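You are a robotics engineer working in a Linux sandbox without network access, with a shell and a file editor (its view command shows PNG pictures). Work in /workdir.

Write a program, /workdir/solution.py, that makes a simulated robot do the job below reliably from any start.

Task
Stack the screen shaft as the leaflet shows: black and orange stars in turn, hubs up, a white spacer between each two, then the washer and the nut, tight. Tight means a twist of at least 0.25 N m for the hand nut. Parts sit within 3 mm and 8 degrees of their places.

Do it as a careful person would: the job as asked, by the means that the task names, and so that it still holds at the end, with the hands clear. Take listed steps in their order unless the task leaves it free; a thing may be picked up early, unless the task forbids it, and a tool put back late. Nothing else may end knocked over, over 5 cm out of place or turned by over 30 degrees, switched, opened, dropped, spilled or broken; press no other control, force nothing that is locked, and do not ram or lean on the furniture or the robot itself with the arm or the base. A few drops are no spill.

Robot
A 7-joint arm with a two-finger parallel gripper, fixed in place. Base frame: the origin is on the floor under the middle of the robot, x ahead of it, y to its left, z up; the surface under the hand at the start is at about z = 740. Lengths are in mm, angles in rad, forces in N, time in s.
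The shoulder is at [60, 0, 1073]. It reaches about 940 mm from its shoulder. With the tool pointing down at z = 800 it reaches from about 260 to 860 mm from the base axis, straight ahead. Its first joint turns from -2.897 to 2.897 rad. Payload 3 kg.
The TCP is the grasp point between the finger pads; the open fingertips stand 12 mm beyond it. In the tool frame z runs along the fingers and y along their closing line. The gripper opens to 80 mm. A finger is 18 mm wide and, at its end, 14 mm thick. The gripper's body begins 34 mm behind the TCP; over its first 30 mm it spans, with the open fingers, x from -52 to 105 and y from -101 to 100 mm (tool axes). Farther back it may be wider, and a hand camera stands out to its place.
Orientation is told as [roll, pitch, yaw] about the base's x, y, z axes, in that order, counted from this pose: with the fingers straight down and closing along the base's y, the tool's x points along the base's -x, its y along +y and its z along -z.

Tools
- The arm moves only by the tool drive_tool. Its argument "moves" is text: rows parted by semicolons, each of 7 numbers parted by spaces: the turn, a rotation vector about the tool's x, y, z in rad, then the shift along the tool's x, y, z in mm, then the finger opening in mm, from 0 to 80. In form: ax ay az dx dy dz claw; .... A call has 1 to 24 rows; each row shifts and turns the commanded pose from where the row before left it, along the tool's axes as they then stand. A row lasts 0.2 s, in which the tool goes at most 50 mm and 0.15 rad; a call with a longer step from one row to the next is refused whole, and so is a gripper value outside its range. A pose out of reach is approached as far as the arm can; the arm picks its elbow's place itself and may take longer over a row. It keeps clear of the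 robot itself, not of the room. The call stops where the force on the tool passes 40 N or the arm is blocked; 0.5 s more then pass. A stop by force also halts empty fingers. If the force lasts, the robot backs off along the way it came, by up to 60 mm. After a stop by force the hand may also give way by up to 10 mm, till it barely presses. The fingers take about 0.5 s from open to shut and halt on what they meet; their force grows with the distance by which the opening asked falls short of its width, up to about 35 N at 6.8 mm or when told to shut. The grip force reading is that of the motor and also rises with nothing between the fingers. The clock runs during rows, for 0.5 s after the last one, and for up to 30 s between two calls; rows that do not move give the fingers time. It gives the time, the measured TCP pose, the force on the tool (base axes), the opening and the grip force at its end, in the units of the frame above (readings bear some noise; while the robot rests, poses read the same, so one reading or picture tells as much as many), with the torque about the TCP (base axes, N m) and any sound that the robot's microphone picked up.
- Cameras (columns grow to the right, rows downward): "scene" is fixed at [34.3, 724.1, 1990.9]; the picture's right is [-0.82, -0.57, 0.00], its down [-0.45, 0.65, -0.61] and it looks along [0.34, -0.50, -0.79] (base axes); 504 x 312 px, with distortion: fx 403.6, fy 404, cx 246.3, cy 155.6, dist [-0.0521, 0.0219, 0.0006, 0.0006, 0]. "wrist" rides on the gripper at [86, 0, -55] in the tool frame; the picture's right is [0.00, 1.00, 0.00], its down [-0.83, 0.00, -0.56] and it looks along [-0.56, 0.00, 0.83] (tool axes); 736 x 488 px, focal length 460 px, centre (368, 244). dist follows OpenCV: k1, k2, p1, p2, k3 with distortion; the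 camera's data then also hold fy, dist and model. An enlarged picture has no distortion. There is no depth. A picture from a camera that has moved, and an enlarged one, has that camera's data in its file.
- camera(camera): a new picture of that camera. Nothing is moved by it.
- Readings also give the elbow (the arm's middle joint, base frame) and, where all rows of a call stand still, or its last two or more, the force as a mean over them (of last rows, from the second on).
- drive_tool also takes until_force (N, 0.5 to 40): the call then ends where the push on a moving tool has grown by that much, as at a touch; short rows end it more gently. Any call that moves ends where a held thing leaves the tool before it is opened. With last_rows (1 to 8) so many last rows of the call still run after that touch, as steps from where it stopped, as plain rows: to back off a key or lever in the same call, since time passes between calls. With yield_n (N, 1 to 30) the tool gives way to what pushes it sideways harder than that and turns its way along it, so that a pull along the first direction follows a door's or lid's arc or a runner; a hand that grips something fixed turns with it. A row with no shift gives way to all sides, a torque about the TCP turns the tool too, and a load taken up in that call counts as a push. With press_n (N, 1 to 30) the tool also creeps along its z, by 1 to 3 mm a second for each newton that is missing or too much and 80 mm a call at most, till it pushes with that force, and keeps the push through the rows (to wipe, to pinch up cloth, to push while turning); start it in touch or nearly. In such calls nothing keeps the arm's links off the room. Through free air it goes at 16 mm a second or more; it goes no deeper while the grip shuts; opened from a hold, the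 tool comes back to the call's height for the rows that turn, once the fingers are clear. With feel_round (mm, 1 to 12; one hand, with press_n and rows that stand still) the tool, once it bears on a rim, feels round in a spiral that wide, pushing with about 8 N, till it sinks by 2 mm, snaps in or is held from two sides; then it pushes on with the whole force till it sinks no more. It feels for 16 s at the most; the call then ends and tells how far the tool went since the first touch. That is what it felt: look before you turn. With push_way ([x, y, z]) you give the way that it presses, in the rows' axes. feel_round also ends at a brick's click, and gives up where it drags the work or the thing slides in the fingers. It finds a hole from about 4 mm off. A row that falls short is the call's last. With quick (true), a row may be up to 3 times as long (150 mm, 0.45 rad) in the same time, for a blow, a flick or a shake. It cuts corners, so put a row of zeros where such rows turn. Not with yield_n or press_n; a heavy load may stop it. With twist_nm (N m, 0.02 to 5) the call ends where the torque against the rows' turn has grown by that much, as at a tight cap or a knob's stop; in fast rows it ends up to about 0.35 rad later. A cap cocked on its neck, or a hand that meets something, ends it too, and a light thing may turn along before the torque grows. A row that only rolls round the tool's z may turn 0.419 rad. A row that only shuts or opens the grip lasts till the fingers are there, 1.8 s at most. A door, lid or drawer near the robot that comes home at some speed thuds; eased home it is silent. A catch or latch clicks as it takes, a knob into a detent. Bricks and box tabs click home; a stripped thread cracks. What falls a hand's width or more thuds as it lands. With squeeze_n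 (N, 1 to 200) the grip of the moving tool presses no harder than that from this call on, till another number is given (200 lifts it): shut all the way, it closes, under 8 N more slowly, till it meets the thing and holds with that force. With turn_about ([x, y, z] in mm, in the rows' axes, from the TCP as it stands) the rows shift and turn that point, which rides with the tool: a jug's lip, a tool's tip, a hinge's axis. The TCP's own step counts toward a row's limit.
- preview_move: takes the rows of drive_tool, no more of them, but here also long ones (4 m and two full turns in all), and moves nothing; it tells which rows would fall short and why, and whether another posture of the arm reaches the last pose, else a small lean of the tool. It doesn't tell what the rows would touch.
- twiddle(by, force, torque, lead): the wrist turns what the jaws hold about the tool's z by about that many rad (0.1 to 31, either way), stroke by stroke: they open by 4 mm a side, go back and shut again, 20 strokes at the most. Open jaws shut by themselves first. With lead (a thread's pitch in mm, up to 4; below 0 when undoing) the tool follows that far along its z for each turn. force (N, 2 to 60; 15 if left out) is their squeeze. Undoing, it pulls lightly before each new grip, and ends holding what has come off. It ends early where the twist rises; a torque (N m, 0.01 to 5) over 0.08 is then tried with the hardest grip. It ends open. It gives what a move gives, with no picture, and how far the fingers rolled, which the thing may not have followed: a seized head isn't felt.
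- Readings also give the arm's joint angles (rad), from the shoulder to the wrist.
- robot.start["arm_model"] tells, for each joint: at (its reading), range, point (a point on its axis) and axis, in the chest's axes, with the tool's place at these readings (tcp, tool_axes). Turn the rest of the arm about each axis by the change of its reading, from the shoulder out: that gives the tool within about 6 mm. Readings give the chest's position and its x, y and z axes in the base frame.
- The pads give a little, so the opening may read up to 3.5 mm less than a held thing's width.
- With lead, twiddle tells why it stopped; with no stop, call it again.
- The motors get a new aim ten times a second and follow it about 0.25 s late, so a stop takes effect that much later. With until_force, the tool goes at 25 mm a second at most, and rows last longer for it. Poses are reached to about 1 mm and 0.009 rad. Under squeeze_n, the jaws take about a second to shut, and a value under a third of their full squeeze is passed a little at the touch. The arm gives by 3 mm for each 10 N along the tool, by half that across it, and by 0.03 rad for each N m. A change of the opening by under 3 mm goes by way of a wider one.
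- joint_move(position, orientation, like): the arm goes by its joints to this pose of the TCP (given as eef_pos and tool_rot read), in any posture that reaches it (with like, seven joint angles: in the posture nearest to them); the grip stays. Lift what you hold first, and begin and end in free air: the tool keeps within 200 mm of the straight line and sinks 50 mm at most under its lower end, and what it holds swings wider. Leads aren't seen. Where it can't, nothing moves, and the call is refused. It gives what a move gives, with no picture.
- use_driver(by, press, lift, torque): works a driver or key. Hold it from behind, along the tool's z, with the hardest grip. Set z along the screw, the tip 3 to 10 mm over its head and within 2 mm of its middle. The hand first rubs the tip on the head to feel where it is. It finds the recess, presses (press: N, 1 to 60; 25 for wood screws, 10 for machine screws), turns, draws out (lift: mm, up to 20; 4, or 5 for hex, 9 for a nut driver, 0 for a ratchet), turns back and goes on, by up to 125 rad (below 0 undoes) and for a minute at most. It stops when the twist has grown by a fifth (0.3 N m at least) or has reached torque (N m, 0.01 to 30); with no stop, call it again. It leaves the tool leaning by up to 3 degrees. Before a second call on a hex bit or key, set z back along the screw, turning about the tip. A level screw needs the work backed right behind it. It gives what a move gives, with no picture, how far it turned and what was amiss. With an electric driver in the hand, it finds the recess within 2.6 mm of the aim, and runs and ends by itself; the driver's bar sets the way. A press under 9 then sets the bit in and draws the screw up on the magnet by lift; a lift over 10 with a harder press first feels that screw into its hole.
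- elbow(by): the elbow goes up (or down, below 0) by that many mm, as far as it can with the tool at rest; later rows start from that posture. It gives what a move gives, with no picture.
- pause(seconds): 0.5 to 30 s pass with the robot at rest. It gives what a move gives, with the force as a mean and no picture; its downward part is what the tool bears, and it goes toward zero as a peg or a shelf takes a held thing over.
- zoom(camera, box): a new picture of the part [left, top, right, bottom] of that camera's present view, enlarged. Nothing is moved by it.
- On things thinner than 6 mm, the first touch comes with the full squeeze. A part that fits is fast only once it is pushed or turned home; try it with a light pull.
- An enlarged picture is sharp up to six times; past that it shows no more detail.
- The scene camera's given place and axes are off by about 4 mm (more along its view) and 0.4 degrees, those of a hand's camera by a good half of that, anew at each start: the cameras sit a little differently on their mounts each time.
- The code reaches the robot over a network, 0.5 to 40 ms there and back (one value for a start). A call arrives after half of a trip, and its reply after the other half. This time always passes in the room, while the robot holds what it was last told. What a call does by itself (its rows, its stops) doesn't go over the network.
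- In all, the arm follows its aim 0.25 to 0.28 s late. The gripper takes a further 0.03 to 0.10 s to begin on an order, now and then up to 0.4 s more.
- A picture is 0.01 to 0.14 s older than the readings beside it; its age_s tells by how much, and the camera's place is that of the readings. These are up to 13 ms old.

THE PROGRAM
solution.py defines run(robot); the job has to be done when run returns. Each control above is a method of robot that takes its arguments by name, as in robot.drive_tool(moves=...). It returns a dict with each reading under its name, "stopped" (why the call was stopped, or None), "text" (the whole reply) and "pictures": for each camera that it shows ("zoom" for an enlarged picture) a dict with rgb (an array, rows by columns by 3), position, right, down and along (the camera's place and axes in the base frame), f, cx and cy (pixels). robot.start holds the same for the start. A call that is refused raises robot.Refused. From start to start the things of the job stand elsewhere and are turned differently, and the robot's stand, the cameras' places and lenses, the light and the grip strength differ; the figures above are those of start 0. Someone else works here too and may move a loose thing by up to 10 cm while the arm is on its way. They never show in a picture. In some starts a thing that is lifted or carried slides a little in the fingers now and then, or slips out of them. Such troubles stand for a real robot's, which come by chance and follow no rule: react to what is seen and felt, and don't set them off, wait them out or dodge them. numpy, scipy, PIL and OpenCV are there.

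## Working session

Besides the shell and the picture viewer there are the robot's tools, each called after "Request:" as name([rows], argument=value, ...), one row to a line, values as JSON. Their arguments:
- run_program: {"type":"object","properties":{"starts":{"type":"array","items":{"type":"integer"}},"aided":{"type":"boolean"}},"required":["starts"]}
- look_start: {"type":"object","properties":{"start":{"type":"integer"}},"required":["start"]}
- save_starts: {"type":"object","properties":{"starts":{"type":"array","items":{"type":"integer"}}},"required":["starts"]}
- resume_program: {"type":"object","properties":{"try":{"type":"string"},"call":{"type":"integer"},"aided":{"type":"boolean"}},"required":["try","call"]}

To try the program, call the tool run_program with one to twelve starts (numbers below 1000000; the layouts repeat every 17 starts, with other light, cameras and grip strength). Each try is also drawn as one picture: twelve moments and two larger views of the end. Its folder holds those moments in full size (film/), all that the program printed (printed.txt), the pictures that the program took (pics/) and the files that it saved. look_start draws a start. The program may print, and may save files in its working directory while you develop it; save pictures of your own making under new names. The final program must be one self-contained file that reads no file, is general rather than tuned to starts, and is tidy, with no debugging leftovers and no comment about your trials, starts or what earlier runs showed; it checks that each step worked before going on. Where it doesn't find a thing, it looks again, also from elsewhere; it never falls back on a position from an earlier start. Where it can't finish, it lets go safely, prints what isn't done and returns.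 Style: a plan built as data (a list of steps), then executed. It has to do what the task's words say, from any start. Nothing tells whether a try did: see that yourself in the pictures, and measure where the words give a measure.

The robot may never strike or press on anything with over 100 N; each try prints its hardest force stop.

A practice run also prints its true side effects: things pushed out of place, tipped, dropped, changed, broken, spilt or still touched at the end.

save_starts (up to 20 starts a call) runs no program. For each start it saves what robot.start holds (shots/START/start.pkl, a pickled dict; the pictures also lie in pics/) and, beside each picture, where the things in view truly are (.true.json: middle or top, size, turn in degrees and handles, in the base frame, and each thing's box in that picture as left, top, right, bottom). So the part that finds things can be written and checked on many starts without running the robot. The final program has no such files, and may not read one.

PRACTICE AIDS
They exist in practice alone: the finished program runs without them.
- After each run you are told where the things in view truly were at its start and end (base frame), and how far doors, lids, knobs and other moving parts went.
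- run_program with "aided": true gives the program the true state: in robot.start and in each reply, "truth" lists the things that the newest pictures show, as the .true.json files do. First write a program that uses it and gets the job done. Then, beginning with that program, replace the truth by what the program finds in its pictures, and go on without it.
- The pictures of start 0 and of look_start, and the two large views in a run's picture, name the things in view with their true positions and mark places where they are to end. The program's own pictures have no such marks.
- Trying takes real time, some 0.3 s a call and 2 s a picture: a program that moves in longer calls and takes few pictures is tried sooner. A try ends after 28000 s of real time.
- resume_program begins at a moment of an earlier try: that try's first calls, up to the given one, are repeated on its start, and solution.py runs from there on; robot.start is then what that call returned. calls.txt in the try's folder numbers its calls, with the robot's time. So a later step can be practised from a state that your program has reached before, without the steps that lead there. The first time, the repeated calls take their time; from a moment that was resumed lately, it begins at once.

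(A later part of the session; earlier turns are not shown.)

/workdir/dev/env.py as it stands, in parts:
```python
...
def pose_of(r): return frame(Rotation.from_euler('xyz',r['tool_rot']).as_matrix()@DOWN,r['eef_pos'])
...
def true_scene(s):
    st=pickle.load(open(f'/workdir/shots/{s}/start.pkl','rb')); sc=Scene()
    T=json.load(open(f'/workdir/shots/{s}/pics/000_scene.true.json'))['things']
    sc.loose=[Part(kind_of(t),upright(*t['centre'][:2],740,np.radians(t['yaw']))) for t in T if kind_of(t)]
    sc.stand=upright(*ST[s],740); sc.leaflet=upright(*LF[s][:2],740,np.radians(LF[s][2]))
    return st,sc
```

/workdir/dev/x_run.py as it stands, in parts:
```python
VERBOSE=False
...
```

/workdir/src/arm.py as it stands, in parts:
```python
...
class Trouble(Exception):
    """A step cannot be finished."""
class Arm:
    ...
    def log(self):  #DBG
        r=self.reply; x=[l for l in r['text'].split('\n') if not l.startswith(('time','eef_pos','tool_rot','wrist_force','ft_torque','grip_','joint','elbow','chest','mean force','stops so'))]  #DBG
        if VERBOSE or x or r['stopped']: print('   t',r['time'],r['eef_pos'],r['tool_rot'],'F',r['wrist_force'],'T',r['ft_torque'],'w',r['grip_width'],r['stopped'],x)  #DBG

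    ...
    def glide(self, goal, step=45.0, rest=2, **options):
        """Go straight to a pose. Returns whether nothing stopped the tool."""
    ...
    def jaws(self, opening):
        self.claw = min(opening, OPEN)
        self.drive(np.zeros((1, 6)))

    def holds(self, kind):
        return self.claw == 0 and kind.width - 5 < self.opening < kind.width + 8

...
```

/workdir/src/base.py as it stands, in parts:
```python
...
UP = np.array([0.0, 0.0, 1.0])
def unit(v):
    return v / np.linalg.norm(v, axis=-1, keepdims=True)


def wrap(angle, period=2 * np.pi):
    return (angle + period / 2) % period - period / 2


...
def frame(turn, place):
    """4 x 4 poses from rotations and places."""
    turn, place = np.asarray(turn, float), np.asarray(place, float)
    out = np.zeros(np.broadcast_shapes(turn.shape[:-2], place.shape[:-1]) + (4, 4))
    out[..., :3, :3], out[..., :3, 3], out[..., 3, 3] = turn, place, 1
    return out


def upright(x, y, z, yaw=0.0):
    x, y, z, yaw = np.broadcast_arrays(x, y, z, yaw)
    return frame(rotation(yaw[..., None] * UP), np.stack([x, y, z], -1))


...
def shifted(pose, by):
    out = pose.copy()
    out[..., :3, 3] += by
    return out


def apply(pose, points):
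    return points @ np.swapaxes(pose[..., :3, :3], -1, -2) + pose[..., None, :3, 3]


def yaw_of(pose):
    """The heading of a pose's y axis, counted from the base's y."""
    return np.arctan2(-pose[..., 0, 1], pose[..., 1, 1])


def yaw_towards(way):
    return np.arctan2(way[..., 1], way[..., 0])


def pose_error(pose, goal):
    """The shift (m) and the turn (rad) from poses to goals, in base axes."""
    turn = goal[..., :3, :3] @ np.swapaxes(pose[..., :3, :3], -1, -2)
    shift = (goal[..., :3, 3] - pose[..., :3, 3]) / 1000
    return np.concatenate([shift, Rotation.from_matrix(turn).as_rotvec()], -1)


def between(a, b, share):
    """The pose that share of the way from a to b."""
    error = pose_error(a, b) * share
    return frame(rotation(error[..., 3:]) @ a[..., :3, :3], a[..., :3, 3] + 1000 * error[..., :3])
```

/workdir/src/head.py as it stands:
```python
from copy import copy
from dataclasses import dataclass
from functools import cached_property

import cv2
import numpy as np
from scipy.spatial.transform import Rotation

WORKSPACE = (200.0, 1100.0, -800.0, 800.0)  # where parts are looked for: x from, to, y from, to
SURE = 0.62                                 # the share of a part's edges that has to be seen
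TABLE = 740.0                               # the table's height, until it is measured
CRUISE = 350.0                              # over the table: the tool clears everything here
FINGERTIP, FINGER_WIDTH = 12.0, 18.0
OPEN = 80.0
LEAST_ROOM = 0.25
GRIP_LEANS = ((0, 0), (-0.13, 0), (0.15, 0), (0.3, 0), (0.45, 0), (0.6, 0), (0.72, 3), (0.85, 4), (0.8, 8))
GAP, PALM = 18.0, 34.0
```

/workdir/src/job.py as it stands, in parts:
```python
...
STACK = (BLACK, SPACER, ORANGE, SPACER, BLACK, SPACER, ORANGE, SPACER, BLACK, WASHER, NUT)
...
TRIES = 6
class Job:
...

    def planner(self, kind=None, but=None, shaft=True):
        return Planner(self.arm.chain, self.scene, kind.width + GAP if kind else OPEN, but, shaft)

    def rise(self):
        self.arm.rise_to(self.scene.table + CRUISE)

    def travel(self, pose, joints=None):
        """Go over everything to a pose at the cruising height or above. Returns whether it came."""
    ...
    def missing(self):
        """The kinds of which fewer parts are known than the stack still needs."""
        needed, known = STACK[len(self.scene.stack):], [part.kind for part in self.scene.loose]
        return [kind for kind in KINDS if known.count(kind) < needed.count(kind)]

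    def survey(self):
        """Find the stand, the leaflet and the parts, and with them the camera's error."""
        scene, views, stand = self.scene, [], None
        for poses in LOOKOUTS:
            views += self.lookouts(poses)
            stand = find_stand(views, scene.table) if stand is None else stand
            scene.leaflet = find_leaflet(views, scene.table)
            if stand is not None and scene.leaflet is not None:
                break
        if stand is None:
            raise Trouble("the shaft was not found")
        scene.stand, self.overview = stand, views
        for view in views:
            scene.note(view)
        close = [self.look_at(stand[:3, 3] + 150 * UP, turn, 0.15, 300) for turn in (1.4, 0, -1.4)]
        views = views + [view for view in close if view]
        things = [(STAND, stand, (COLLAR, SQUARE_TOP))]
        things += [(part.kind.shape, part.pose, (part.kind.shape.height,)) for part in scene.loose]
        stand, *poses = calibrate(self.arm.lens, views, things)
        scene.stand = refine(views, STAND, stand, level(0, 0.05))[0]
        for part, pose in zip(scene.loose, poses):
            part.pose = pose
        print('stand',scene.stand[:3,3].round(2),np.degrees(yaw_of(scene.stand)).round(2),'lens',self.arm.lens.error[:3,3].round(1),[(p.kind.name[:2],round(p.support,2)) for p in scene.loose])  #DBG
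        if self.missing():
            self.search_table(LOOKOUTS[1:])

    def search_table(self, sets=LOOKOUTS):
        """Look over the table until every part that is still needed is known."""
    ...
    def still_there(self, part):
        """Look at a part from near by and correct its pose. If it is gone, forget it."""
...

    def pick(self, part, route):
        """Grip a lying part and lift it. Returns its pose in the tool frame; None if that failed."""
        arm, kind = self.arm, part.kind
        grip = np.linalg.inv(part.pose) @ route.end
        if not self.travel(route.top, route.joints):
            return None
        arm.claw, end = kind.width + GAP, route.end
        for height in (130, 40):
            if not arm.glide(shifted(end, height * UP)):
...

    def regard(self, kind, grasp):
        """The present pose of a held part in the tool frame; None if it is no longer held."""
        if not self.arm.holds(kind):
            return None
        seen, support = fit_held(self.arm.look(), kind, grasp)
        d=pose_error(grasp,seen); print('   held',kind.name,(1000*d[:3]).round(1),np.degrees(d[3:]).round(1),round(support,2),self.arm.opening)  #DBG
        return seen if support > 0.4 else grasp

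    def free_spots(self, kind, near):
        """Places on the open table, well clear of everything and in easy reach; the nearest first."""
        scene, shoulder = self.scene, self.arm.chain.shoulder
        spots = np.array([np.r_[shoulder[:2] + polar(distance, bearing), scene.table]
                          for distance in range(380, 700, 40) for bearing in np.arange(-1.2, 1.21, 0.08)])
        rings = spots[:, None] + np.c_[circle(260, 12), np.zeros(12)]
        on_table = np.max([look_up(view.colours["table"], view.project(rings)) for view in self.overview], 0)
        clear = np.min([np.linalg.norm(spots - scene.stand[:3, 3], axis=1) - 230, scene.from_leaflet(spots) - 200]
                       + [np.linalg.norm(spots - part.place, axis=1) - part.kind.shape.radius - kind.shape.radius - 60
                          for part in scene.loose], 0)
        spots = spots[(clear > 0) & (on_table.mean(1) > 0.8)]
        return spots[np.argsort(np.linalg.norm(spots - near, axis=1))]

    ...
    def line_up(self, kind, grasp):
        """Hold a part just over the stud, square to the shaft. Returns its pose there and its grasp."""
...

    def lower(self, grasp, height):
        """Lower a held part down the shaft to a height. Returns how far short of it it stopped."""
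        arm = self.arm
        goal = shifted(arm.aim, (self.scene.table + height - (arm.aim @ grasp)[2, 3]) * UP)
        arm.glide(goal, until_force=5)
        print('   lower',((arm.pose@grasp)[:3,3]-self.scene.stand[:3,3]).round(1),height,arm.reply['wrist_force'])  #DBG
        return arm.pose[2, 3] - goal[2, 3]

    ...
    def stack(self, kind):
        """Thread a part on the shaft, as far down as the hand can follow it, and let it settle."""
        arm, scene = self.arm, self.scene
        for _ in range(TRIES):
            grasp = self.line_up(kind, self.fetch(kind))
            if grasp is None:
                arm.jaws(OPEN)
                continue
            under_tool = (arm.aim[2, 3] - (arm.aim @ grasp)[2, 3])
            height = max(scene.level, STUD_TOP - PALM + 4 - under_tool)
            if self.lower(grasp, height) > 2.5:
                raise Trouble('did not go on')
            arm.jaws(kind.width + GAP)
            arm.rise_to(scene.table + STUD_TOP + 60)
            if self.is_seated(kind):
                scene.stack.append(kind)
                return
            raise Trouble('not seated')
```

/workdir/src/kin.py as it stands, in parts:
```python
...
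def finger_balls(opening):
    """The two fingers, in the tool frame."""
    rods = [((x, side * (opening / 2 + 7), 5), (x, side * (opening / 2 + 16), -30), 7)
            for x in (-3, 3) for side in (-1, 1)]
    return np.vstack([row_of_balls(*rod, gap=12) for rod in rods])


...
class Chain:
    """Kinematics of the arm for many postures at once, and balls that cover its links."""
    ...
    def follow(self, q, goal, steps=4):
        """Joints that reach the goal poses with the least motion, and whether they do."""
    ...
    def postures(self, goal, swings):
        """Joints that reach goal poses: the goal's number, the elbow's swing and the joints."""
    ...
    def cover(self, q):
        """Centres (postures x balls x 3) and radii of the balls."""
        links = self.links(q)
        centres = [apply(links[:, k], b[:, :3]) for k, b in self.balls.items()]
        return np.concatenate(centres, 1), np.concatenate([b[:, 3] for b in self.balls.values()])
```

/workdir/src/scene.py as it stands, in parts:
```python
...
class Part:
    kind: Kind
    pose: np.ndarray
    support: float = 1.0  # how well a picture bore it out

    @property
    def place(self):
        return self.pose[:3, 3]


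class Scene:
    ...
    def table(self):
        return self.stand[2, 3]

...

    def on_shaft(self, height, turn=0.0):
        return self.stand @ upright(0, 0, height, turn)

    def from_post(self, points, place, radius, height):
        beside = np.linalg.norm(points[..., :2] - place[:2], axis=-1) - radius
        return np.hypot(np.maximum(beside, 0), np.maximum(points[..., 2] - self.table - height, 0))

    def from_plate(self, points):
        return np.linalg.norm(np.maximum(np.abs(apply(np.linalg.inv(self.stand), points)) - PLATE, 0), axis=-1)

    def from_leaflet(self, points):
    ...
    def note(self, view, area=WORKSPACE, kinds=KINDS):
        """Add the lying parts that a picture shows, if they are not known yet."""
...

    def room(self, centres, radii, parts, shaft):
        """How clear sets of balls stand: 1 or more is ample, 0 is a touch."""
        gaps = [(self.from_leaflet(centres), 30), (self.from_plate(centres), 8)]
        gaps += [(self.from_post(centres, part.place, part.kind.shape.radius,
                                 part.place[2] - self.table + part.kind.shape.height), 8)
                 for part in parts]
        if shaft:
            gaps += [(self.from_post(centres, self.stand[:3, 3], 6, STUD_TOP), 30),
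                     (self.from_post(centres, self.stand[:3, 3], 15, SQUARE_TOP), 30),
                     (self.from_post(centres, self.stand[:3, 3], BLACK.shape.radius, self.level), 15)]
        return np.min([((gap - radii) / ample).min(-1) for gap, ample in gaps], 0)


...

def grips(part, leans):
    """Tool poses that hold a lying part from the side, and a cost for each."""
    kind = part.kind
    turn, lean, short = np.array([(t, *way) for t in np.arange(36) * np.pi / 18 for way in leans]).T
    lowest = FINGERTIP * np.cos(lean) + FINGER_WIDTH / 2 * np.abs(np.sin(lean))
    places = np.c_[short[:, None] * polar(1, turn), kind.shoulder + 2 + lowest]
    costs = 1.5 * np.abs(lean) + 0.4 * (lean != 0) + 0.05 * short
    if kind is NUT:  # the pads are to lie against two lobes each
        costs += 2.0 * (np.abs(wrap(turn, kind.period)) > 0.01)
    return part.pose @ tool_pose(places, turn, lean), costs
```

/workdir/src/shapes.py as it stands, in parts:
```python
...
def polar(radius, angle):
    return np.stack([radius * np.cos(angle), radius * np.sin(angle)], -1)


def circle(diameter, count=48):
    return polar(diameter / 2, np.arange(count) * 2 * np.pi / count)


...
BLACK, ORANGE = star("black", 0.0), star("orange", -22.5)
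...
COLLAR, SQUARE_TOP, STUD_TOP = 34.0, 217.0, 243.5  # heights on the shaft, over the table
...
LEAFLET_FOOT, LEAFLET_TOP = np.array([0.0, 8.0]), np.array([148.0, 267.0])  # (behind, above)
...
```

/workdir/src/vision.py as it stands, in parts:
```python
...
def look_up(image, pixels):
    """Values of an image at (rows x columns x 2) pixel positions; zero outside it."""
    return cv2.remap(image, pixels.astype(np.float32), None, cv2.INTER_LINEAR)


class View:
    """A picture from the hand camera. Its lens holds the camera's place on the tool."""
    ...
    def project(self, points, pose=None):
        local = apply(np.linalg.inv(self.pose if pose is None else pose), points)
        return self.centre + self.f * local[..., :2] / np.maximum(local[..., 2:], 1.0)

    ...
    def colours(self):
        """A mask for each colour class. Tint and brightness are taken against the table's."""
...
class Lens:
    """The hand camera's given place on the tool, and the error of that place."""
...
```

View /workdir/runs/010_start0/film.png

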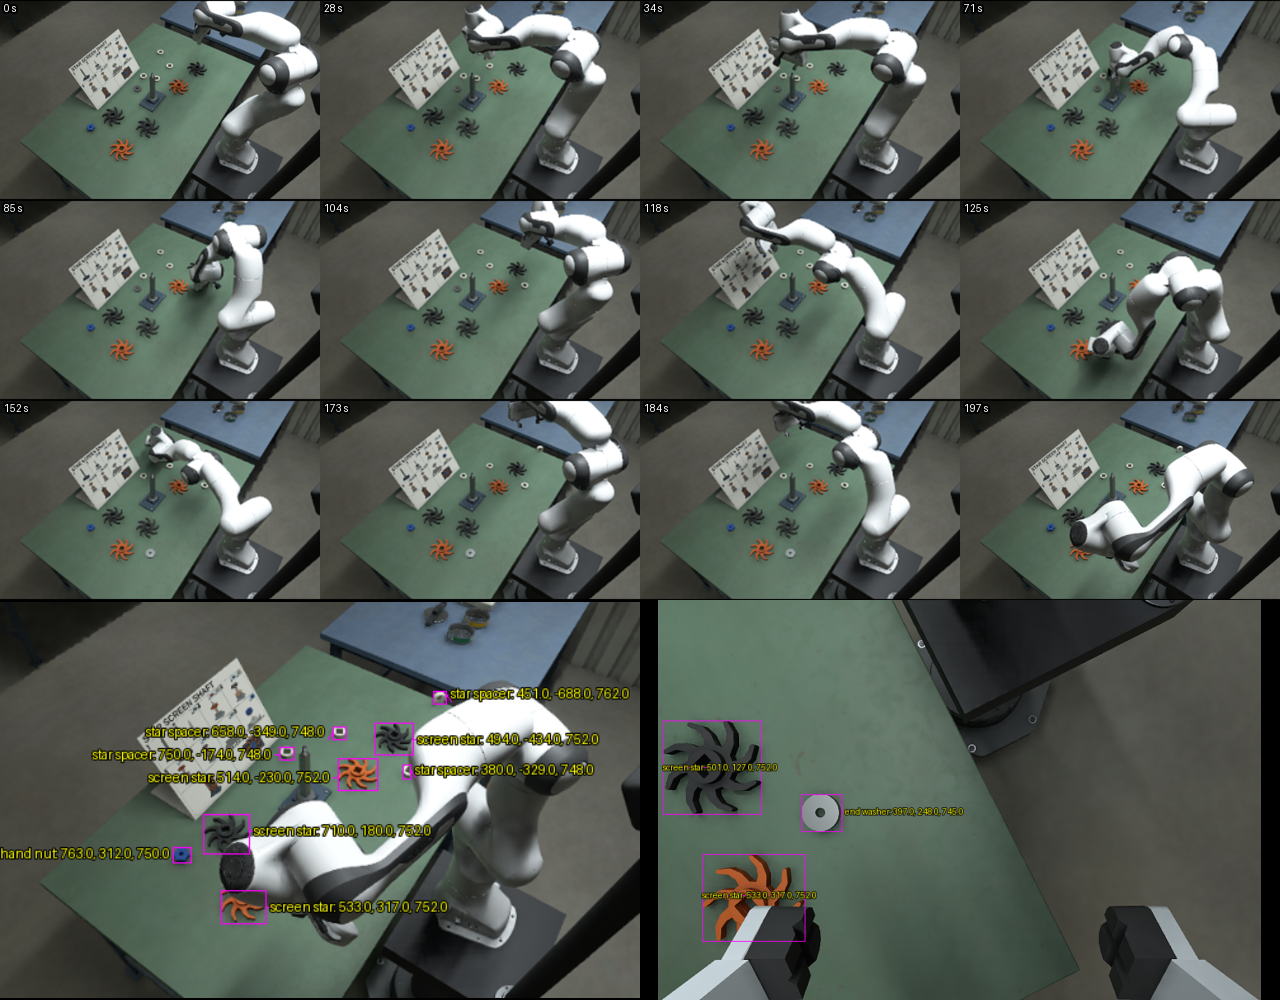

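```bash
cd /workdir; head -12 runs/010_start0/printed.txt | cut -c1-300; cat runs/010_start0/calls.txt | sed -n 10,62p | tr '\n' ';'; ls runs/010_start0/pics | grep png | tr '\n' ' '
```

```text
   calib n 56 mad 0.08 max 0.6 [[0.2, -0.4], [-0.4, 0.6], [-0.2, -0.1], [0.5, 0.1], [-0.3, -0.2], [-0.1, -0.1], [0.1, 0.0], [-0.0, -0.0], [-0.1, 0.4], [0.2, -0.4], [-0.3, 0.1]]
stand [590.21 -49.61 739.62] 0.44 lens [-0.   1.1 -2.3] [('bl', np.float64(0.85)), ('bl', np.float64(0.9)), ('bl', np.float64(0.92)), ('or', np.float64(0.94)), ('or', np.float64(0.96)), ('sp', np.float64(0.99)), ('sp', np.float64(0.99)), ('sp', np.float64(0.99)), ('sp', np.float64(0.99)), ('nu', np.
== survey t 33.7 real 51
  bring out spacer [ 667. -203.] room 0.99 slack 0.75 swing 5 cost 0.68 yaw 0.65 lean 0.00 q [-1.    0.98  0.73  1.76 -0.91  0.78 -0.44]
   look spacer [1.1 0.7] 0.99
   look spacer [0.4 0.1] 0.93
   held spacer [ 0.2  0.5 -0.6] [-0.5 -0.4 -1.7] 0.87 42.4
   t 83.8 [382.9, -329.3, 752.5] [-0.007, 0.005, -0.201] F [0.1, 0.3, 0.2] T [0.02, -0.03, 0.0] w 42.4 stopped in row 2: the force on the tool changed by as much as was asked; the commanded pose now lies on the row's line, as far along as the tool got ["stopped in row 2: the force on the tool change
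  bring out washer [722. -67.] room 0.99 slack 0.67 swing 0 cost 1.13 yaw 0.35 lean 0.45 q [-0.01  1.06 -0.07  1.19 -0.12  1.31 -0.35]
   look washer [0.8 0.4] 0.97
   look washer [ 0.1 -0.1] 0.92
   held washer [ 0.6  0.2 -0.5] [-0.3 -0.1  0.7] 0.94 48.9
10 31.0 s camera;11 33.7 s joint_move;12 33.7 s camera;13 65.1 s joint_move;14 67.0 s drive_tool;15 67.0 s camera;16 68.6 s drive_tool;17 68.6 s camera;18 69.4 s drive_tool;19 71.0 s drive_tool;20 72.5 s drive_tool;21 75.1 s drive_tool;22 79.1 s joint_move;23 81.4 s drive_tool;24 81.4 s camera;25 82.5 s drive_tool;26 83.8 s drive_tool;27 84.5 s drive_tool;28 104.3 s drive_tool;29 108.2 s joint_move;30 110.2 s drive_tool;31 110.2 s camera;32 111.7 s drive_tool;33 111.7 s camera;34 112.6 s drive_tool;35 114.0 s drive_tool;36 115.5 s drive_tool;37 118.0 s drive_tool;38 122.4 s joint_move;39 124.8 s drive_tool;40 124.8 s camera;41 125.8 s drive_tool;42 127.2 s drive_tool;43 128.1 s drive_tool;44 144.5 s drive_tool;45 148.0 s joint_move;46 150.0 s drive_tool;47 150.0 s camera;48 151.5 s drive_tool;49 151.5 s camera;50 152.4 s drive_tool;51 154.1 s drive_tool;52 155.5 s drive_tool;53 158.0 s drive_tool;54 162.2 s joint_move;55 164.5 s drive_tool;56 165.6 s drive_tool;57 167.9 s drive_tool;58 170.3 s joint_move;59 170.3 s camera;60 172.8 s joint_move;61 172.8 s camera;62 176.3 s joint_move;000_scene.png 000_wrist.png 002_wrist.png 004_wrist.png 007_wrist.png 010_wrist.png 012_wrist.png 015_wrist.png 019_wrist.png 021_wrist.png 030_wrist.png 040_wrist.png 042_wrist.png 051_wrist.png 059_wrist.png 061_wrist.png 073_wrist.png 076_wrist.png 078_wrist.png 080_wrist.png 082_wrist.png 085_wrist.png 087_wrist.png 089_wrist.png 091_wrist.png 094_wrist.png 096_wrist.png 
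```

```bash
cd /workdir
python - <<'E'
def rep(a,b):
    global s
    assert s.count(a)>=1,a
    s=s.replace(a,b)
s=open('src/scene.py').read()
rep(s[s.index('    def room(self, centres'):s.index('def grips')],'''    def room(self, centres, radii, parts=()):
        """How clear sets of balls stand of the fixed things, or of parts: 1 is ample, 0 a touch."""
        axis = self.stand[:3, 3]
        gaps = [(self.from_post(centres, part.place, part.kind.shape.radius, part.top - self.table), 8)
                for part in parts]
        gaps = gaps or [(self.from_leaflet(centres), 30), (self.from_plate(centres), 8),
                        (self.from_post(centres, axis, 6, STUD_TOP), 25),
                        (self.from_post(centres, axis, 15, SQUARE_TOP), 30),
                        (self.from_post(centres, axis, self.girth, self.level), 15)]
        return np.min([((gap - radii) / ample).min(-1) for gap, ample in gaps], 0)


@dataclass
class Route:
    """Tool poses to pass in straight lines, the arm's joints at both ends, and a cost."""
    poses: np.ndarray
    first_joints: np.ndarray
    last_joints: np.ndarray
    cost: float
    dbg: str = ''  #DBG


class Planner:
    """Finds routes for handling a part on which the whole arm keeps clear of the other things."""

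    def __init__(self, chain, scene, part):
        self.chain, self.scene, self.part = chain, scene, part
        self.others = [other for other in scene.loose if other is not part]

    def room(self, q, poses, extra):
        """How clear the arm stands, with some more balls in the tool frame."""
        centres, radii = self.chain.cover(q)
        heights = centres[..., 2] - radii - self.scene.table
        rooms = [heights.min(1) / 6]
        for limit, parts in ((LEAFLET_TOP[1] + 40, ()), (50, self.others)):
            low = heights.min(0) < limit
            rooms.append(self.scene.room(np.concatenate([centres[:, low], apply(poses, extra[:, :3])], 1),
                                         np.r_[radii[low], extra[:, 3]], parts))
        return np.min(rooms, 0)

    @staticmethod
    def risk(room, slack):
        risk = 6 * np.maximum(0, 1 - room) + 4 * np.maximum(0, 0.35 - slack)
        return np.where((room > LEAST_ROOM) & (slack > 0.06), risk, np.inf)

    def trace(self, q, ways, extra):
        """Follow chains of poses from postures. Returns the last joints and the risks on the way."""
        room, slack = np.full(len(q), np.inf), np.full(len(q), np.inf)
        for start, end in zip(ways.swapaxes(0, 1), ways.swapaxes(0, 1)[1:]):
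            count = int(np.abs(pose_error(start, end) * (30, 30, 30, 5, 5, 5)).max()) + 1
            for share in np.arange(1, count + 1) / count:
                poses = between(start, end, share)
                q, fits = self.chain.follow(q, poses, 3)
                room = np.minimum(room, self.room(q, poses, extra))
                slack = np.minimum(slack, np.where(fits, self.chain.slack(q), 0))
        self.dbg=room,slack  #DBG
        return q, self.risk(room, slack)

    def grip(self, leans, swings):
        """The best way straight down from the cruising height to a grip; None if there is none."""
        goals, costs = grips(self.part, leans)
        number, swing, q = self.chain.postures(goals, swings)
        if not len(q):
            return None
        fingers, ends = finger_balls(self.part.kind.width + GAP), goals[number]
        turned = np.abs(q[:, 6] - (self.chain.low[6] + self.chain.high[6]) / 2)
        costs = costs[number] + 0.12 * swing + 0.05 * turned
        at_end = self.risk(self.room(q, ends, fingers), self.chain.slack(q))
        order, best = np.argsort(costs + at_end), None
        for few in (order[:30], order[30:400]):
            if not len(few) or (costs + at_end)[few[0]] >= (best.cost - 0.1 if best else np.inf):
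                break
            tops = shifted(ends[few], np.outer(self.scene.table + CRUISE - ends[few, 2, 3], UP))
            ways = np.stack([ends[few], tops], 1)
            at_top, risks = self.trace(q[few], ways, fingers)
            totals = costs[few] + np.maximum(risks, at_end[few])
            k = totals.argmin()
            if totals[k] < (best.cost if best else np.inf):
                best = Route(ways[k, ::-1], at_top[k], q[few[k]], totals[k])
                best.dbg='room %.2f slack %.2f swing %d cost %.2f yaw %.2f lean %.2f q %s'%(self.dbg[0][k],self.dbg[1][k],swing[few][k],totals[k],yaw_of(ways[k,0]),np.arcsin(ways[k,0,2,0]),q[few[k]].round(2))  #DBG
        return best

    def plain_grip(self):
        """A good way to an upright grip, or None."""
        route = self.grip(GRIP_LEANS[:1], 3)
        return route if route and route.cost < 1.5 else None

    def any_grip(self):
        return self.grip(GRIP_LEANS, 8)

    def carry(self, grip, ways, costs):
        """The best of some chains of poses for the part, once it is gripped; None if none will do."""
        kind, start = self.part.kind, grip.poses[-1]
        grasp = np.linalg.inv(start) @ self.part.pose
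        ways = np.array(ways) @ np.linalg.inv(grasp)
        load = np.c_[apply(grasp, np.c_[circle(2 * kind.shape.radius - 16, 16), np.full(16, 8)]), np.full(16, 8)]
        lifted = self.chain.follow(np.tile(grip.last_joints, (len(ways), 1)), shifted(start, LIFT * UP))[0]
        ways = np.concatenate([np.tile(shifted(start, LIFT * UP), (len(ways), 1, 1, 1)), ways], 1)
        q, risks = self.trace(lifted, ways, np.vstack([finger_balls(kind.width), load]))
        lengths = np.linalg.norm(np.diff(ways[:, :, :3, 3], axis=1), axis=2).sum(1)
        totals = costs + risks + 0.002 * lengths + 0.15 * np.abs(q[:, 6] - lifted[:, 6])
        k = totals.argmin()
        dbg='carry room %.2f slack %.2f cost %.2f '%(self.dbg[0][k],self.dbg[1][k],totals[k])+str(ways[k,:,:3,3].round().tolist())  #DBG
        return Route(ways[k], lifted[k], q[k], totals[k], dbg) if np.isfinite(totals[k]) else None

    def to_table(self, grip, spots):
        """The best way, as low as may be, to one of some spots on the table."""
        pose, shoulder = self.part.pose, self.chain.shoulder
        ways, costs = [], []
        for spot in spots:
            turn = yaw_towards(spot - shoulder) - yaw_towards(self.part.place - shoulder)
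            end = upright(*spot, yaw_of(pose) + turn)
            for height in CARRY_HEIGHTS:
                ways.append([shifted(p, h * UP) for p, h in ((pose, height), (end, height), (end, LIFT), (end, 0))])
                costs.append(0.008 * height)
        return self.carry(grip, ways, np.array(costs)) if ways else None

    def to_shaft(self, grip):
        """The best way low over the table, up beside the shaft and over its end."""
        pose, kind, scene = self.part.pose, self.part.kind, self.scene
        ways, costs = [], []
        for over in scene.on_shaft(STUD_TOP + HOVER, np.arange(0, 2 * np.pi, kind.period or np.pi / 3)):
            for aside in circle(2 * (scene.girth + kind.shape.radius + 45), 8):
                beside = shifted(over, np.r_[aside, 0])
                for height in CARRY_HEIGHTS:
                    foot = shifted(beside, (height - STUD_TOP - HOVER) * UP)
                    ways.append([shifted(pose, height * UP), foot, beside, over])
                    costs.append(0.008 * height)
        return self.carry(grip, ways, np.array(costs))


''')
rep('''    @property
    def place(self):
        return self.pose[:3, 3]
''','''    handy: bool = None    # whether it can be gripped upright, however high the stack grows

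    @property
    def place(self):
        return self.pose[:3, 3]

    @property
    def top(self):
        return apply(self.pose, self.kind.shape.points)[:, 2].max()
''')
rep("bore it out\n\n    handy","bore it out\n    handy")
rep('''    def on_shaft(''','''    @property
    def girth(self):
        return BLACK.shape.radius if self.stack else 42.0

    def on_shaft(''')
open('src/scene.py','w').write(s)

s=open('src/job.py').read()
rep(s[s.index('    def planner(self'):s.index('    def rise(self)')],'''    def planner(self, part):
        return Planner(self.arm.chain, self.scene, part)

''')
rep(s[s.index('    def pick(self'):s.index('    def regard')],'''    def pick(self, part, grip):
        """Grip a lying part. Returns its pose in the tool frame; None if that failed."""
        arm, kind = self.arm, part.kind
        top, end = grip.poses
        hold = np.linalg.inv(part.pose) @ end
        if not self.travel(top, grip.first_joints):
            return None
        arm.claw = kind.width + GAP
        for height in (130, 40):
            before = part.pose
            if not arm.glide(shifted(end, height * UP)) or not self.still_there(part):
                return None
            turn = wrap(yaw_of(part.pose) - yaw_of(before), kind.period) if kind.period else 0
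            part.pose = shifted(before @ upright(0, 0, 0, turn), part.place - before[:3, 3])
            end = part.pose @ hold
            if np.linalg.norm(end[:3, 3] - grip.poses[1, :3, 3]) > 8 or abs(turn) > 0.1:
                return None
        arm.glide(shifted(end, (kind.shape.height + 2 - kind.shoulder) * UP), rest=0)
        arm.glide(end, until_force=5)
        if arm.pose[2, 3] > end[2, 3] + 3:
            return None
        arm.jaws(0)
        grasp = np.linalg.inv(arm.pose) @ part.pose
        grasp[1, 3] = 0
        if not arm.holds(kind):
            arm.jaws(kind.width + GAP)
            return None
        print('   gripped, joints off',(arm.joints-grip.last_joints).round(2))  #DBG
        self.scene.loose.remove(part)
        return grasp

    def carry(self, kind, grasp, poses):
        """Carry the held part along poses. Returns its pose in the tool frame; None if it is lost."""
        for pose in poses:
            if not self.arm.glide(pose, rest=2 * (pose is poses[-1])) and self.arm.holds(kind):
                raise Trouble(f"the arm was stopped while it carried the {kind.name}")
            if not self.arm.holds(kind):
                break
        return self.regard(kind, grasp)

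''')
rep('''        if not self.arm.holds(kind):
            return None
        seen''','''        if not self.arm.holds(kind):
            print(f"The {kind.name} slipped from the fingers.")
            self.arm.jaws(OPEN)
            return None
        seen''')
rep(s[s.index('    def free_spots'):s.index('    def lower(')],'''    def free_spots(self, part):
        """Places on the open table, clear of the other things, where a part is easy to grip."""
        scene, shoulder = self.scene, self.arm.chain.shoulder
        spots = np.array([np.r_[shoulder[:2] + polar(distance, bearing), scene.table]
                          for distance in range(380, 730, 48) for bearing in np.arange(-1.2, 1.21, 0.08)])
        rings = spots[:, None] + np.c_[circle(260, 12), np.zeros(12)]
        on_table = np.max([look_up(view.colours["table"], view.project(rings)) for view in self.overview], 0)
        clear = [np.linalg.norm(spots - other.place, axis=1) - other.kind.shape.radius - part.kind.shape.radius - 45
                 for other in scene.loose if other is not part]
        way, axis = unit(spots - shoulder)[:, :2], scene.stand[:2, 3] - shoulder[:2]
        forearm = np.minimum(unit(way) @ axis, np.linalg.norm((spots - shoulder)[:, :2], axis=1))
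        clear += [scene.from_leaflet(spots) - 140,
                  np.linalg.norm(unit(way) * forearm[:, None] - axis, axis=1) - 215]
        spots = spots[(np.min(clear, 0) > 0) & (on_table.mean(1) > 0.8)]
        return spots[np.argsort(np.linalg.norm(spots - part.place, axis=1))[:80:2]]

    def is_handy(self, part):
        if part.handy is None:
            full = copy(self.scene)
            full.stack = STACK[:-1]
            part.handy = Planner(self.arm.chain, full, part).plain_grip() is not None
        return part.handy

    def shift(self, part, grip, way):
        """Move a part along a way to another spot on the table."""
        arm, kind = self.arm, part.kind
        spot = way.poses[-1] @ np.linalg.inv(grip.poses[-1]) @ part.pose
        grasp = self.pick(part, grip)
        if grasp is not None:
            grasp = self.carry(kind, grasp, list(way.poses[:-1]))
        if grasp is not None:
            end = spot @ np.linalg.inv(grasp)
            arm.glide(shifted(end, 10 * UP), rest=0)
            arm.glide(shifted(end, -3 * UP), until_force=3)
            print('   set down, joints off',(arm.joints-way.last_joints).round(2))  #DBG
            arm.jaws(kind.width + GAP)
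            self.scene.loose.append(Part(kind, spot))

    def bring_out(self, parts):
        """Move one of some awkward parts, or else a part that is in their way, to the open table."""
        neighbours = [other for other in self.scene.loose if other not in parts
                      and any(np.linalg.norm(other.place - part.place) < 200 for part in parts)]
        for group in (parts, neighbours):
            options = [(self.planner(part).any_grip(), part) for part in group]
            for grip, part in sorted((o for o in options if o[0]), key=lambda o: o[0].cost):
                way = self.planner(part).to_table(grip, self.free_spots(part))
                print('  bring out',part.kind.name,part.place[:2].round(),grip.dbg,'\\n     ',way and way.dbg)  #DBG
                if way:
                    return self.shift(part, grip, way)
        raise Trouble(f"the arm cannot get at the {parts[0].kind.name}")

    def gather(self):
        """Bring out the parts that lie too far off, or that the growing stack would shut in."""
        for _ in range(3 * TRIES):
            if self.missing():
                self.search_table()
            awkward = [part for part in self.scene.loose if not self.is_handy(part)]
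            if not awkward:
                return
            self.bring_out(awkward)

    def fetch(self, kind):
        """Hold a part of a kind just over the shaft's end. Returns its pose in the tool frame."""
        for _ in range(2 * TRIES):
            if kind in self.missing():
                self.search_table()
            parts = [part for part in self.scene.loose if part.kind is kind]
            for part in sorted(parts, key=lambda part: -part.support):
                grip = self.planner(part).plain_grip()
                way = grip and self.planner(part).to_shaft(grip)
                if way:
                    break
            else:
                self.bring_out(parts)
                continue
            print('  fetch',part.kind.name,part.place[:2].round(),grip.dbg,'\\n     ',way.dbg)  #DBG
            over = way.poses[-1] @ np.linalg.inv(grip.poses[-1]) @ part.pose
            grasp = self.pick(part, grip)
            if grasp is not None:
                grasp = self.carry(kind, grasp, list(way.poses))
            if grasp is not None:
                print('   over, joints off',(self.arm.joints-way.last_joints).round(2))  #DBG
                self.arm.glide(shifted(over, (8 - HOVER) * UP) @ np.linalg.inv(grasp))
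                return grasp
        raise Trouble(f"the {kind.name} could not be brought to the shaft")

    # -- on the shaft

''')
rep('''            grasp = self.line_up(kind, self.fetch(kind))
            if grasp is None:
                arm.jaws(OPEN)
                continue
''','''            grasp = self.fetch(kind)
''')
rep("[(p.kind.name[:2],round(p.support,2)) for p in scene.loose]","' '.join('%s %.2f'%(p.kind.name[:2],p.support) for p in scene.loose)")
open('src/job.py','w').write(s)
s=open('src/arm.py').read()
rep("'mean force','stops so'))]","'mean force','stops so','stopped'))]")
rep("if VERBOSE or x or r['stopped']: print(","if VERBOSE or x or (r['stopped'] and 'as was asked' not in r['stopped']): print(")
open('src/arm.py','w').write(s)
E
cat >> src/head.py <<'E'
LIFT, HOVER = 50.0, 25.0
CARRY_HEIGHTS = (LIFT, 140.0, 280.0)
E
cat > dev/t_plan.py <<'E'
exec(open('/workdir/dev/env.py').read())
exec(open('/workdir/src/arm.py').read()); exec(open('/workdir/src/job.py').read())
class FakeArm: pass
class Dry(Job):
    def shift(self,part,grip,way):
        self.scene.loose.remove(part); self.scene.loose.append(Part(part.kind,way.poses[-1] @ np.linalg.inv(grip.poses[-1]) @ part.pose))
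for s in map(int,sys.argv[1:]):
    st,sc=true_scene(s); j=Dry.__new__(Dry); j.arm=FakeArm(); j.arm.chain=Chain(st); j.scene=sc
    d=pickle.load(open(f'runs/00{7 if s<9 else 9}_start{s}/survey.pkl','rb')); lens=Lens()
    for l in d['log']: lens.note(pose_of(l['last']),l['pic'])
    j.overview=[View(l['pic'],lens,80) for l in d['log'][:3]]
    t=time.time(); print('START',s)
    try: j.gather()
    except Trouble as e: print('TROUBLE',e)
    t1=time.time(); out=[]
    for k in STACK:
        for p in [p for p in sc.loose if p.kind is k]:
            g=j.planner(p).plain_grip(); w=g and j.planner(p).to_shaft(g)
            if w: out.append('%.1f/%.1f/%d'%(g.cost,w.cost,w.poses[1,2,3]-740)); sc.loose.remove(p); sc.stack.append(k); break
        else: out.append('FAIL '+k.name)
    print(' '.join(out),'time %.0f %.0f'%(t1-t,time.time()-t1))
E
export OMP_NUM_THREADS=1 OPENBLAS_NUM_THREADS=1; python dev/t_plan.py 0 4 15 > /tmp/a.txt 2>&1 & python dev/t_plan.py 9 10 11 > /tmp/b.txt 2>&1; wait; cat /tmp/a.txt /tmp/b.txt | cut -c1-200
```

```text
START 0
  bring out spacer [ 667. -204.] room 1.16 slack 0.80 swing 5 cost 0.67 yaw 0.98 lean 0.00 q [-1.    0.98  0.73  1.75 -0.91  0.78 -0.77] 
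      carry room 1.43 slack 0.47 cost 1.13 [[667.0, -204.0, 804.0], [667.0, -204.0, 804.0], [382.0, -282.0, 804.0], [382.0, -282.0, 804.0], [382.0, -282.0, 754.0]]
  bring out spacer [ 750. -174.] room 1.49 slack 0.75 swing 1 cost 0.88 yaw 0.00 lean 0.15 q [-0.36  1.04  0.17  1.27 -0.22  1.   -0.13] 
      carry room 1.64 slack 0.79 cost 1.44 [[750.0, -174.0, 805.0], [750.0, -174.0, 805.0], [361.0, -429.0, 805.0], [361.0, -429.0, 805.0], [361.0, -429.0, 755.0]]
  bring out washer [721. -68.] room 1.36 slack 0.70 swing 0 cost 1.10 yaw 0.30 lean 0.45 q [-0.02  1.07 -0.06  1.18 -0.1   1.32 -0.31] 
      carry room 1.09 slack 0.76 cost 1.68 [[721.0, -68.0, 807.0], [721.0, -68.0, 807.0], [374.0, -535.0, 807.0], [374.0, -535.0, 807.0], [374.0, -535.0, 757.0]]
  bring out spacer [ 787. -429.] room 3.75 slack 0.45 swing 0 cost 1.14 yaw 1.90 lean 0.45 q [-0.41  1.38 -0.19  0.76 -0.22  0.7  -2.17] 
      carry room 3.00 slack 0.50 cost 1.22 [[787.0, -429.0, 807.0], [787.0, -429.0, 807.0], [471.0, -587.0, 807.0], [471.0, -587.0, 807.0], [471.0, -587.0, 757.0]]
0.0/1.3/76 0.0/1.7/64 0.0/1.4/76 0.0/1.7/64 0.0/1.8/76 0.0/2.5/63 0.0/1.8/76 0.0/2.7/154 0.0/1.5/76 0.0/1.9/64 0.0/3.4/154 time 25 17
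START 4
  bring out spacer [ 800. -291.] room 4.04 slack 0.39 swing 0 cost 0.60 yaw 0.33 lean -0.13 q [-0.43  1.22  0.08  0.96  0.02  0.87 -0.75] 
      carry room 3.25 slack 0.62 cost 1.09 [[800.0, -291.0, 805.0], [800.0, -291.0, 805.0], [519.0, -342.0, 805.0], [519.0, -342.0, 805.0], [519.0, -342.0, 755.0]]
  bring out nut [733. 417.] room 3.72 slack 0.50 swing 0 cost 0.60 yaw 1.33 lean -0.13 q [ 0.49  1.21  0.08  0.98  0.03  0.86 -0.82] 
      carry room 2.07 slack 0.63 cost 0.90 [[733.0, 417.0, 805.0], [733.0, 417.0, 805.0], [559.0, 514.0, 805.0], [559.0, 514.0, 805.0], [559.0, 514.0, 755.0]]
  bring out black star [810. 249.] room 2.28 slack 0.53 swing 0 cost 0.60 yaw 1.12 lean -0.13 q [ 0.26  1.17  0.08  1.02  0.03  0.87 -0.85] 
      carry room 2.56 slack 0.51 cost 1.20 [[810.0, 249.0, 817.0], [810.0, 249.0, 817.0], [463.0, 253.0, 817.0], [463.0, 253.0, 817.0], [463.0, 253.0, 767.0]]
  bring out spacer [ 781. -413.] room 3.74 slack 0.46 swing 0 cost 0.94 yaw 2.13 lean 0.30 q [-0.49  1.31 -0.03  0.84 -0.18  0.74 -2.5 ] 
      carry room 2.74 slack 0.55 cost 1.00 [[781.0, -413.0, 806.0], [781.0, -413.0, 806.0], [559.0, -514.0, 806.0], [559.0, -514.0, 806.0], [559.0, -514.0, 756.0]]
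  bring out spacer [ 865. -189.] room 1.19 slack 0.60 swing 3 cost 1.75 yaw 2.86 lean 0.60 q [-0.39  1.21  0.17  1.2  -0.64  0.17 -2.64] 
      carry room 1.27 slack 0.10 cost 2.54 [[865.0, -189.0, 807.0], [865.0, -189.0, 807.0], [455.0, -478.0, 807.0], [455.0, -478.0, 807.0], [455.0, -478.0, 757.0]]
  bring out spacer [835. -89.] room 1.64 slack 0.38 swing 1 cost 1.86 yaw -2.23 lean 0.72 q [-0.36  1.11  0.24  1.27  0.81  0.64  1.31] 
      carry room 1.13 slack 0.46 cost 1.48 [[833.0, -91.0, 807.0], [833.0, -91.0, 807.0], [437.0, -199.0, 807.0], [437.0, -199.0, 807.0], [437.0, -199.0, 757.0]]
  bring out washer [857.  11.] room 0.77 slack 0.29 swing 8 cost 4.19 yaw 2.41 lean 0.60 q [ 0.73  1.49 -1.    1.25  0.92  0.51 -2.55] 
      carry room 0.77 slack 0.38 cost 5.34 [[857.0, 11.0, 807.0], [857.0, 11.0, 1037.0], [631.0, 241.0, 1037.0], [631.0, 241.0, 807.0], [631.0, 241.0, 757.0]]
0.0/1.4/76 0.0/1.6/63 0.0/1.3/76 0.0/2.0/64 0.0/1.7/76 0.0/2.7/153 0.0/1.9/76 0.0/2.3/64 0.0/1.7/76 0.0/3.3/294 0.0/3.6/64 time 60 17
START 15
  bring out washer [788. 136.] room 1.15 slack 0.55 swing 4 cost 0.51 yaw 0.05 lean 0.00 q [ 0.68  1.23 -0.75  1.23  0.87  1.01 -0.24] 
      carry room 1.15 slack 0.58 cost 1.47 [[788.0, 136.0, 804.0], [788.0, 136.0, 804.0], [455.0, 478.0, 804.0], [455.0, 478.0, 804.0], [455.0, 478.0, 754.0]]
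  bring out spacer [ 786. -333.] room 2.44 slack 0.39 swing 0 cost 0.61 yaw 0.05 lean -0.13 q [-0.44  1.23  0.    0.95  0.08  0.85 -0.54] 
      carry room 2.63 slack 0.61 cost 0.98 [[786.0, -333.0, 805.0], [786.0, -333.0, 805.0], [598.0, -472.0, 805.0], [598.0, -472.0, 805.0], [598.0, -472.0, 755.0]]
  bring out spacer [ 788. -236.] room 1.50 slack 0.71 swing 0 cost 0.62 yaw 0.47 lean -0.13 q [-0.34  1.08  0.02  1.22  0.12  0.75 -0.88] 
      carry room 1.80 slack 0.68 cost 1.05 [[788.0, -236.0, 805.0], [788.0, -236.0, 805.0], [525.0, -242.0, 805.0], [525.0, -242.0, 805.0], [525.0, -242.0, 755.0]]
  bring out spacer [ 790. -166.] room 1.59 slack 0.72 swing 0 cost 0.02 yaw 0.07 lean 0.00 q [-0.21  1.07 -0.02  1.22  0.03  0.85 -0.31] 
      carry room 1.85 slack 0.41 cost 1.15 [[790.0, -166.0, 804.0], [790.0, -166.0, 804.0], [476.0, -102.0, 804.0], [476.0, -102.0, 804.0], [476.0, -102.0, 754.0]]
  bring out spacer [791. -28.] room 0.64 slack 0.68 swing 6 cost 3.80 yaw -3.12 lean 0.30 q [-0.61  1.1   0.65  1.54 -1.06  0.54 -2.6 ] 
      carry room 0.62 slack 0.74 cost 4.94 [[791.0, -28.0, 806.0], [791.0, -28.0, 896.0], [492.0, -445.0, 896.0], [492.0, -445.0, 806.0], [492.0, -445.0, 756.0]]
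  bring out black star [752. 273.] room 3.28 slack 0.76 swing 0 cost 0.00 yaw 1.22 lean 0.00 q [ 0.39  1.03 -0.02  1.26  0.03  0.85 -0.86] 
      carry room 3.22 slack 0.57 cost 1.19 [[752.0, 273.0, 816.0], [752.0, 273.0, 816.0], [418.0, 314.0, 816.0], [418.0, 314.0, 816.0], [418.0, 314.0, 766.0]]
  bring out nut [881. 326.] room 3.77 slack 0.34 swing 0 cost 2.60 yaw 2.97 lean 0.80 q [ 0.59  1.51 -0.45  0.69 -0.33  0.4  -2.  ] 
      carry room 1.66 slack 0.39 cost 1.53 [[873.0, 327.0, 807.0], [873.0, 327.0, 807.0], [463.0, 583.0, 807.0], [463.0, 583.0, 807.0], [463.0, 583.0, 757.0]]
0.0/1.3/76 0.0/2.0/64 0.0/1.4/76 0.0/1.7/63 0.0/1.6/76 0.0/2.1/154 0.0/1.8/76 0.0/2.7/154 0.0/1.8/76 0.0/2.0/64 0.0/2.5/63 time 44 15
START 9
  bring out spacer [ 715. -192.] room 1.23 slack 0.43 swing 7 cost 0.84 yaw 1.12 lean 0.00 q [-1.1   1.34  1.09  1.53 -1.29  1.12 -0.81] 
      carry room 1.52 slack 0.43 cost 0.77 [[715.0, -192.0, 804.0], [715.0, -192.0, 804.0], [653.0, -308.0, 804.0], [653.0, -308.0, 804.0], [653.0, -308.0, 754.0]]
  bring out washer [757. -43.] room 1.18 slack 0.63 swing 3 cost 1.22 yaw 0.82 lean 0.30 q [ 0.43  1.16 -0.65  1.27  0.43  1.09 -1.01] 
      carry room 0.79 slack 0.57 cost 3.81 [[757.0, -43.0, 806.0], [757.0, -43.0, 896.0], [634.0, 428.0, 896.0], [634.0, 428.0, 806.0], [634.0, 428.0, 756.0]]
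  bring out spacer [ 827. -436.] room 2.80 slack 0.39 swing 0 cost 2.08 yaw 2.48 lean 0.72 q [-0.46  1.47 -0.13  0.76 -0.13  0.21 -2.8 ] 
      carry room 1.49 slack 0.10 cost 2.41 [[825.0, -434.0, 807.0], [825.0, -434.0, 807.0], [397.0, -573.0, 807.0], [397.0, -573.0, 807.0], [397.0, -573.0, 757.0]]
  bring out spacer [ 862. -329.] room 1.21 slack 0.25 swing 4 cost 2.81 yaw 3.07 lean 0.72 q [-0.73  1.47  0.6   0.91 -0.52  0.23 -3.44] 
      None
  bring out spacer [ 745. -273.] room 2.17 slack 0.76 swing 0 cost 0.00 yaw 0.44 lean 0.00 q [-0.39  1.03  0.01  1.3  -0.01  0.81 -0.81] 
      carry room 2.24 slack 0.80 cost 0.91 [[745.0, -273.0, 804.0], [745.0, -273.0, 804.0], [545.0, -304.0, 804.0], [545.0, -304.0, 804.0], [545.0, -304.0, 754.0]]
  bring out spacer [ 862. -329.] room 1.21 slack 0.25 swing 4 cost 2.81 yaw 3.07 lean 0.72 q [-0.73  1.47  0.6   0.91 -0.52  0.23 -3.44] 
      carry room 1.93 slack 0.16 cost 5.80 [[859.0, -329.0, 807.0], [859.0, -329.0, 1037.0], [524.0, 476.0, 1037.0], [524.0, 476.0, 807.0], [524.0, 476.0, 757.0]]
0.0/1.4/76 0.0/1.4/64 0.0/1.3/76 0.0/2.2/64 0.0/1.8/76 0.0/2.1/154 0.0/1.7/76 0.0/3.0/154 0.0/1.3/76 0.0/2.1/64 0.0/3.5/294 time 24 18
START 10
  bring out spacer [ 741. -404.] room 7.17 slack 0.48 swing 0 cost 0.60 yaw 0.24 lean -0.13 q [-0.57  1.21  0.03  0.98  0.09  0.86 -0.86] 
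      carry room 2.60 slack 0.63 cost 0.83 [[741.0, -404.0, 805.0], [741.0, -404.0, 805.0], [598.0, -472.0, 805.0], [598.0, -472.0, 805.0], [598.0, -472.0, 755.0]]
  bring out nut [782. 329.] room 3.43 slack 0.57 swing 0 cost 0.60 yaw 0.98 lean -0.13 q [ 0.4   1.2   0.02  1.    0.07  0.83 -0.61] 
      carry room 3.25 slack 0.64 cost 1.08 [[782.0, 329.0, 805.0], [782.0, 329.0, 805.0], [559.0, 514.0, 805.0], [559.0, 514.0, 805.0], [559.0, 514.0, 755.0]]
  bring out spacer [ 757. -139.] room 1.27 slack 0.47 swing 6 cost 0.72 yaw 1.10 lean 0.00 q [-0.89  1.31  0.99  1.39 -1.16  1.08 -0.79] 
      carry room 1.46 slack 0.50 cost 1.13 [[757.0, -139.0, 804.0], [757.0, -139.0, 804.0], [482.0, -68.0, 804.0], [482.0, -68.0, 804.0], [482.0, -68.0, 754.0]]
  bring out washer [852.  28.] room 0.91 slack 0.35 swing 7 cost 2.98 yaw 2.60 lean 0.45 q [ 0.71  1.43 -0.96  1.24  1.08  0.61 -2.91] 
      carry room 1.18 slack 0.41 cost 4.62 [[852.0, 28.0, 807.0], [852.0, 28.0, 1037.0], [486.0, -515.0, 1037.0], [486.0, -515.0, 807.0], [486.0, -515.0, 757.0]]
  bring out spacer [847. -54.] room 1.15 slack 0.37 swing 0 cost 3.65 yaw -2.23 lean 0.80 q [-0.44  1.16  0.41  1.27  0.74  0.57  1.31] 
      carry room 0.93 slack 0.68 cost 2.22 [[842.0, -60.0, 807.0], [842.0, -60.0, 807.0], [386.0, -405.0, 807.0], [386.0, -405.0, 807.0], [386.0, -405.0, 757.0]]
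0.0/1.3/76 0.0/1.4/64 0.0/1.4/76 0.0/1.9/63 0.0/1.7/76 0.0/2.0/64 0.0/1.8/76 0.0/2.7/154 0.0/1.6/76 0.0/2.6/63 0.0/3.5/64 time 38 17
START 11
  bring out spacer [ 783. -277.] room 2.39 slack 0.67 swing 0 cost 0.60 yaw 0.44 lean -0.13 q [-0.42  1.12  0.06  1.14  0.06  0.79 -0.88] 
      carry room 2.56 slack 0.71 cost 1.05 [[783.0, -277.0, 805.0], [783.0, -277.0, 805.0], [598.0, -472.0, 805.0], [598.0, -472.0, 805.0], [598.0, -472.0, 755.0]]
  bring out black star [839. 272.] room 3.55 slack 0.42 swing 0 cost 0.93 yaw 2.81 lean 0.30 q [ 0.4   1.27 -0.07  0.89 -0.19  0.77 -2.3 ] 
      carry room 3.11 slack 0.48 cost 1.44 [[839.0, 272.0, 818.0], [839.0, 272.0, 818.0], [418.0, 314.0, 818.0], [418.0, 314.0, 818.0], [418.0, 314.0, 768.0]]
  bring out nut [728. 481.] room 7.91 slack 0.52 swing 0 cost 0.93 yaw 3.11 lean 0.30 q [ 0.69  1.28 -0.07  0.88 -0.18  0.75 -2.31] 
      carry room 4.34 slack 0.57 cost 0.97 [[728.0, 481.0, 806.0], [728.0, 481.0, 806.0], [516.0, 552.0, 806.0], [516.0, 552.0, 806.0], [516.0, 552.0, 756.0]]
  bring out washer [795.  92.] room 1.26 slack 0.48 swing 2 cost 1.38 yaw 1.26 lean 0.30 q [ 0.46  1.22 -0.48  1.04  0.22  1.11 -1.13] 
      carry room 1.33 slack 0.50 cost 3.93 [[795.0, 92.0, 806.0], [795.0, 92.0, 1036.0], [476.0, 102.0, 1036.0], [476.0, 102.0, 806.0], [476.0, 102.0, 756.0]]
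  bring out spacer [798.  10.] room 1.06 slack 0.41 swing 1 cost 4.21 yaw -1.22 lean 0.45 q [-0.27  1.22  0.35  0.99  0.08  1.16  1.07] 
      carry room 0.91 slack 0.61 cost 2.06 [[798.0, 10.0, 807.0], [798.0, 10.0, 807.0], [526.0, -409.0, 807.0], [526.0, -409.0, 807.0], [526.0, -409.0, 757.0]]
0.0/1.3/76 0.0/1.3/64 0.0/1.4/76 0.0/1.5/64 0.0/1.6/76 0.0/2.8/153 0.0/1.7/76 0.0/2.6/153 0.0/1.8/76 0.0/1.4/63 0.0/2.6/63 time 32 15
```

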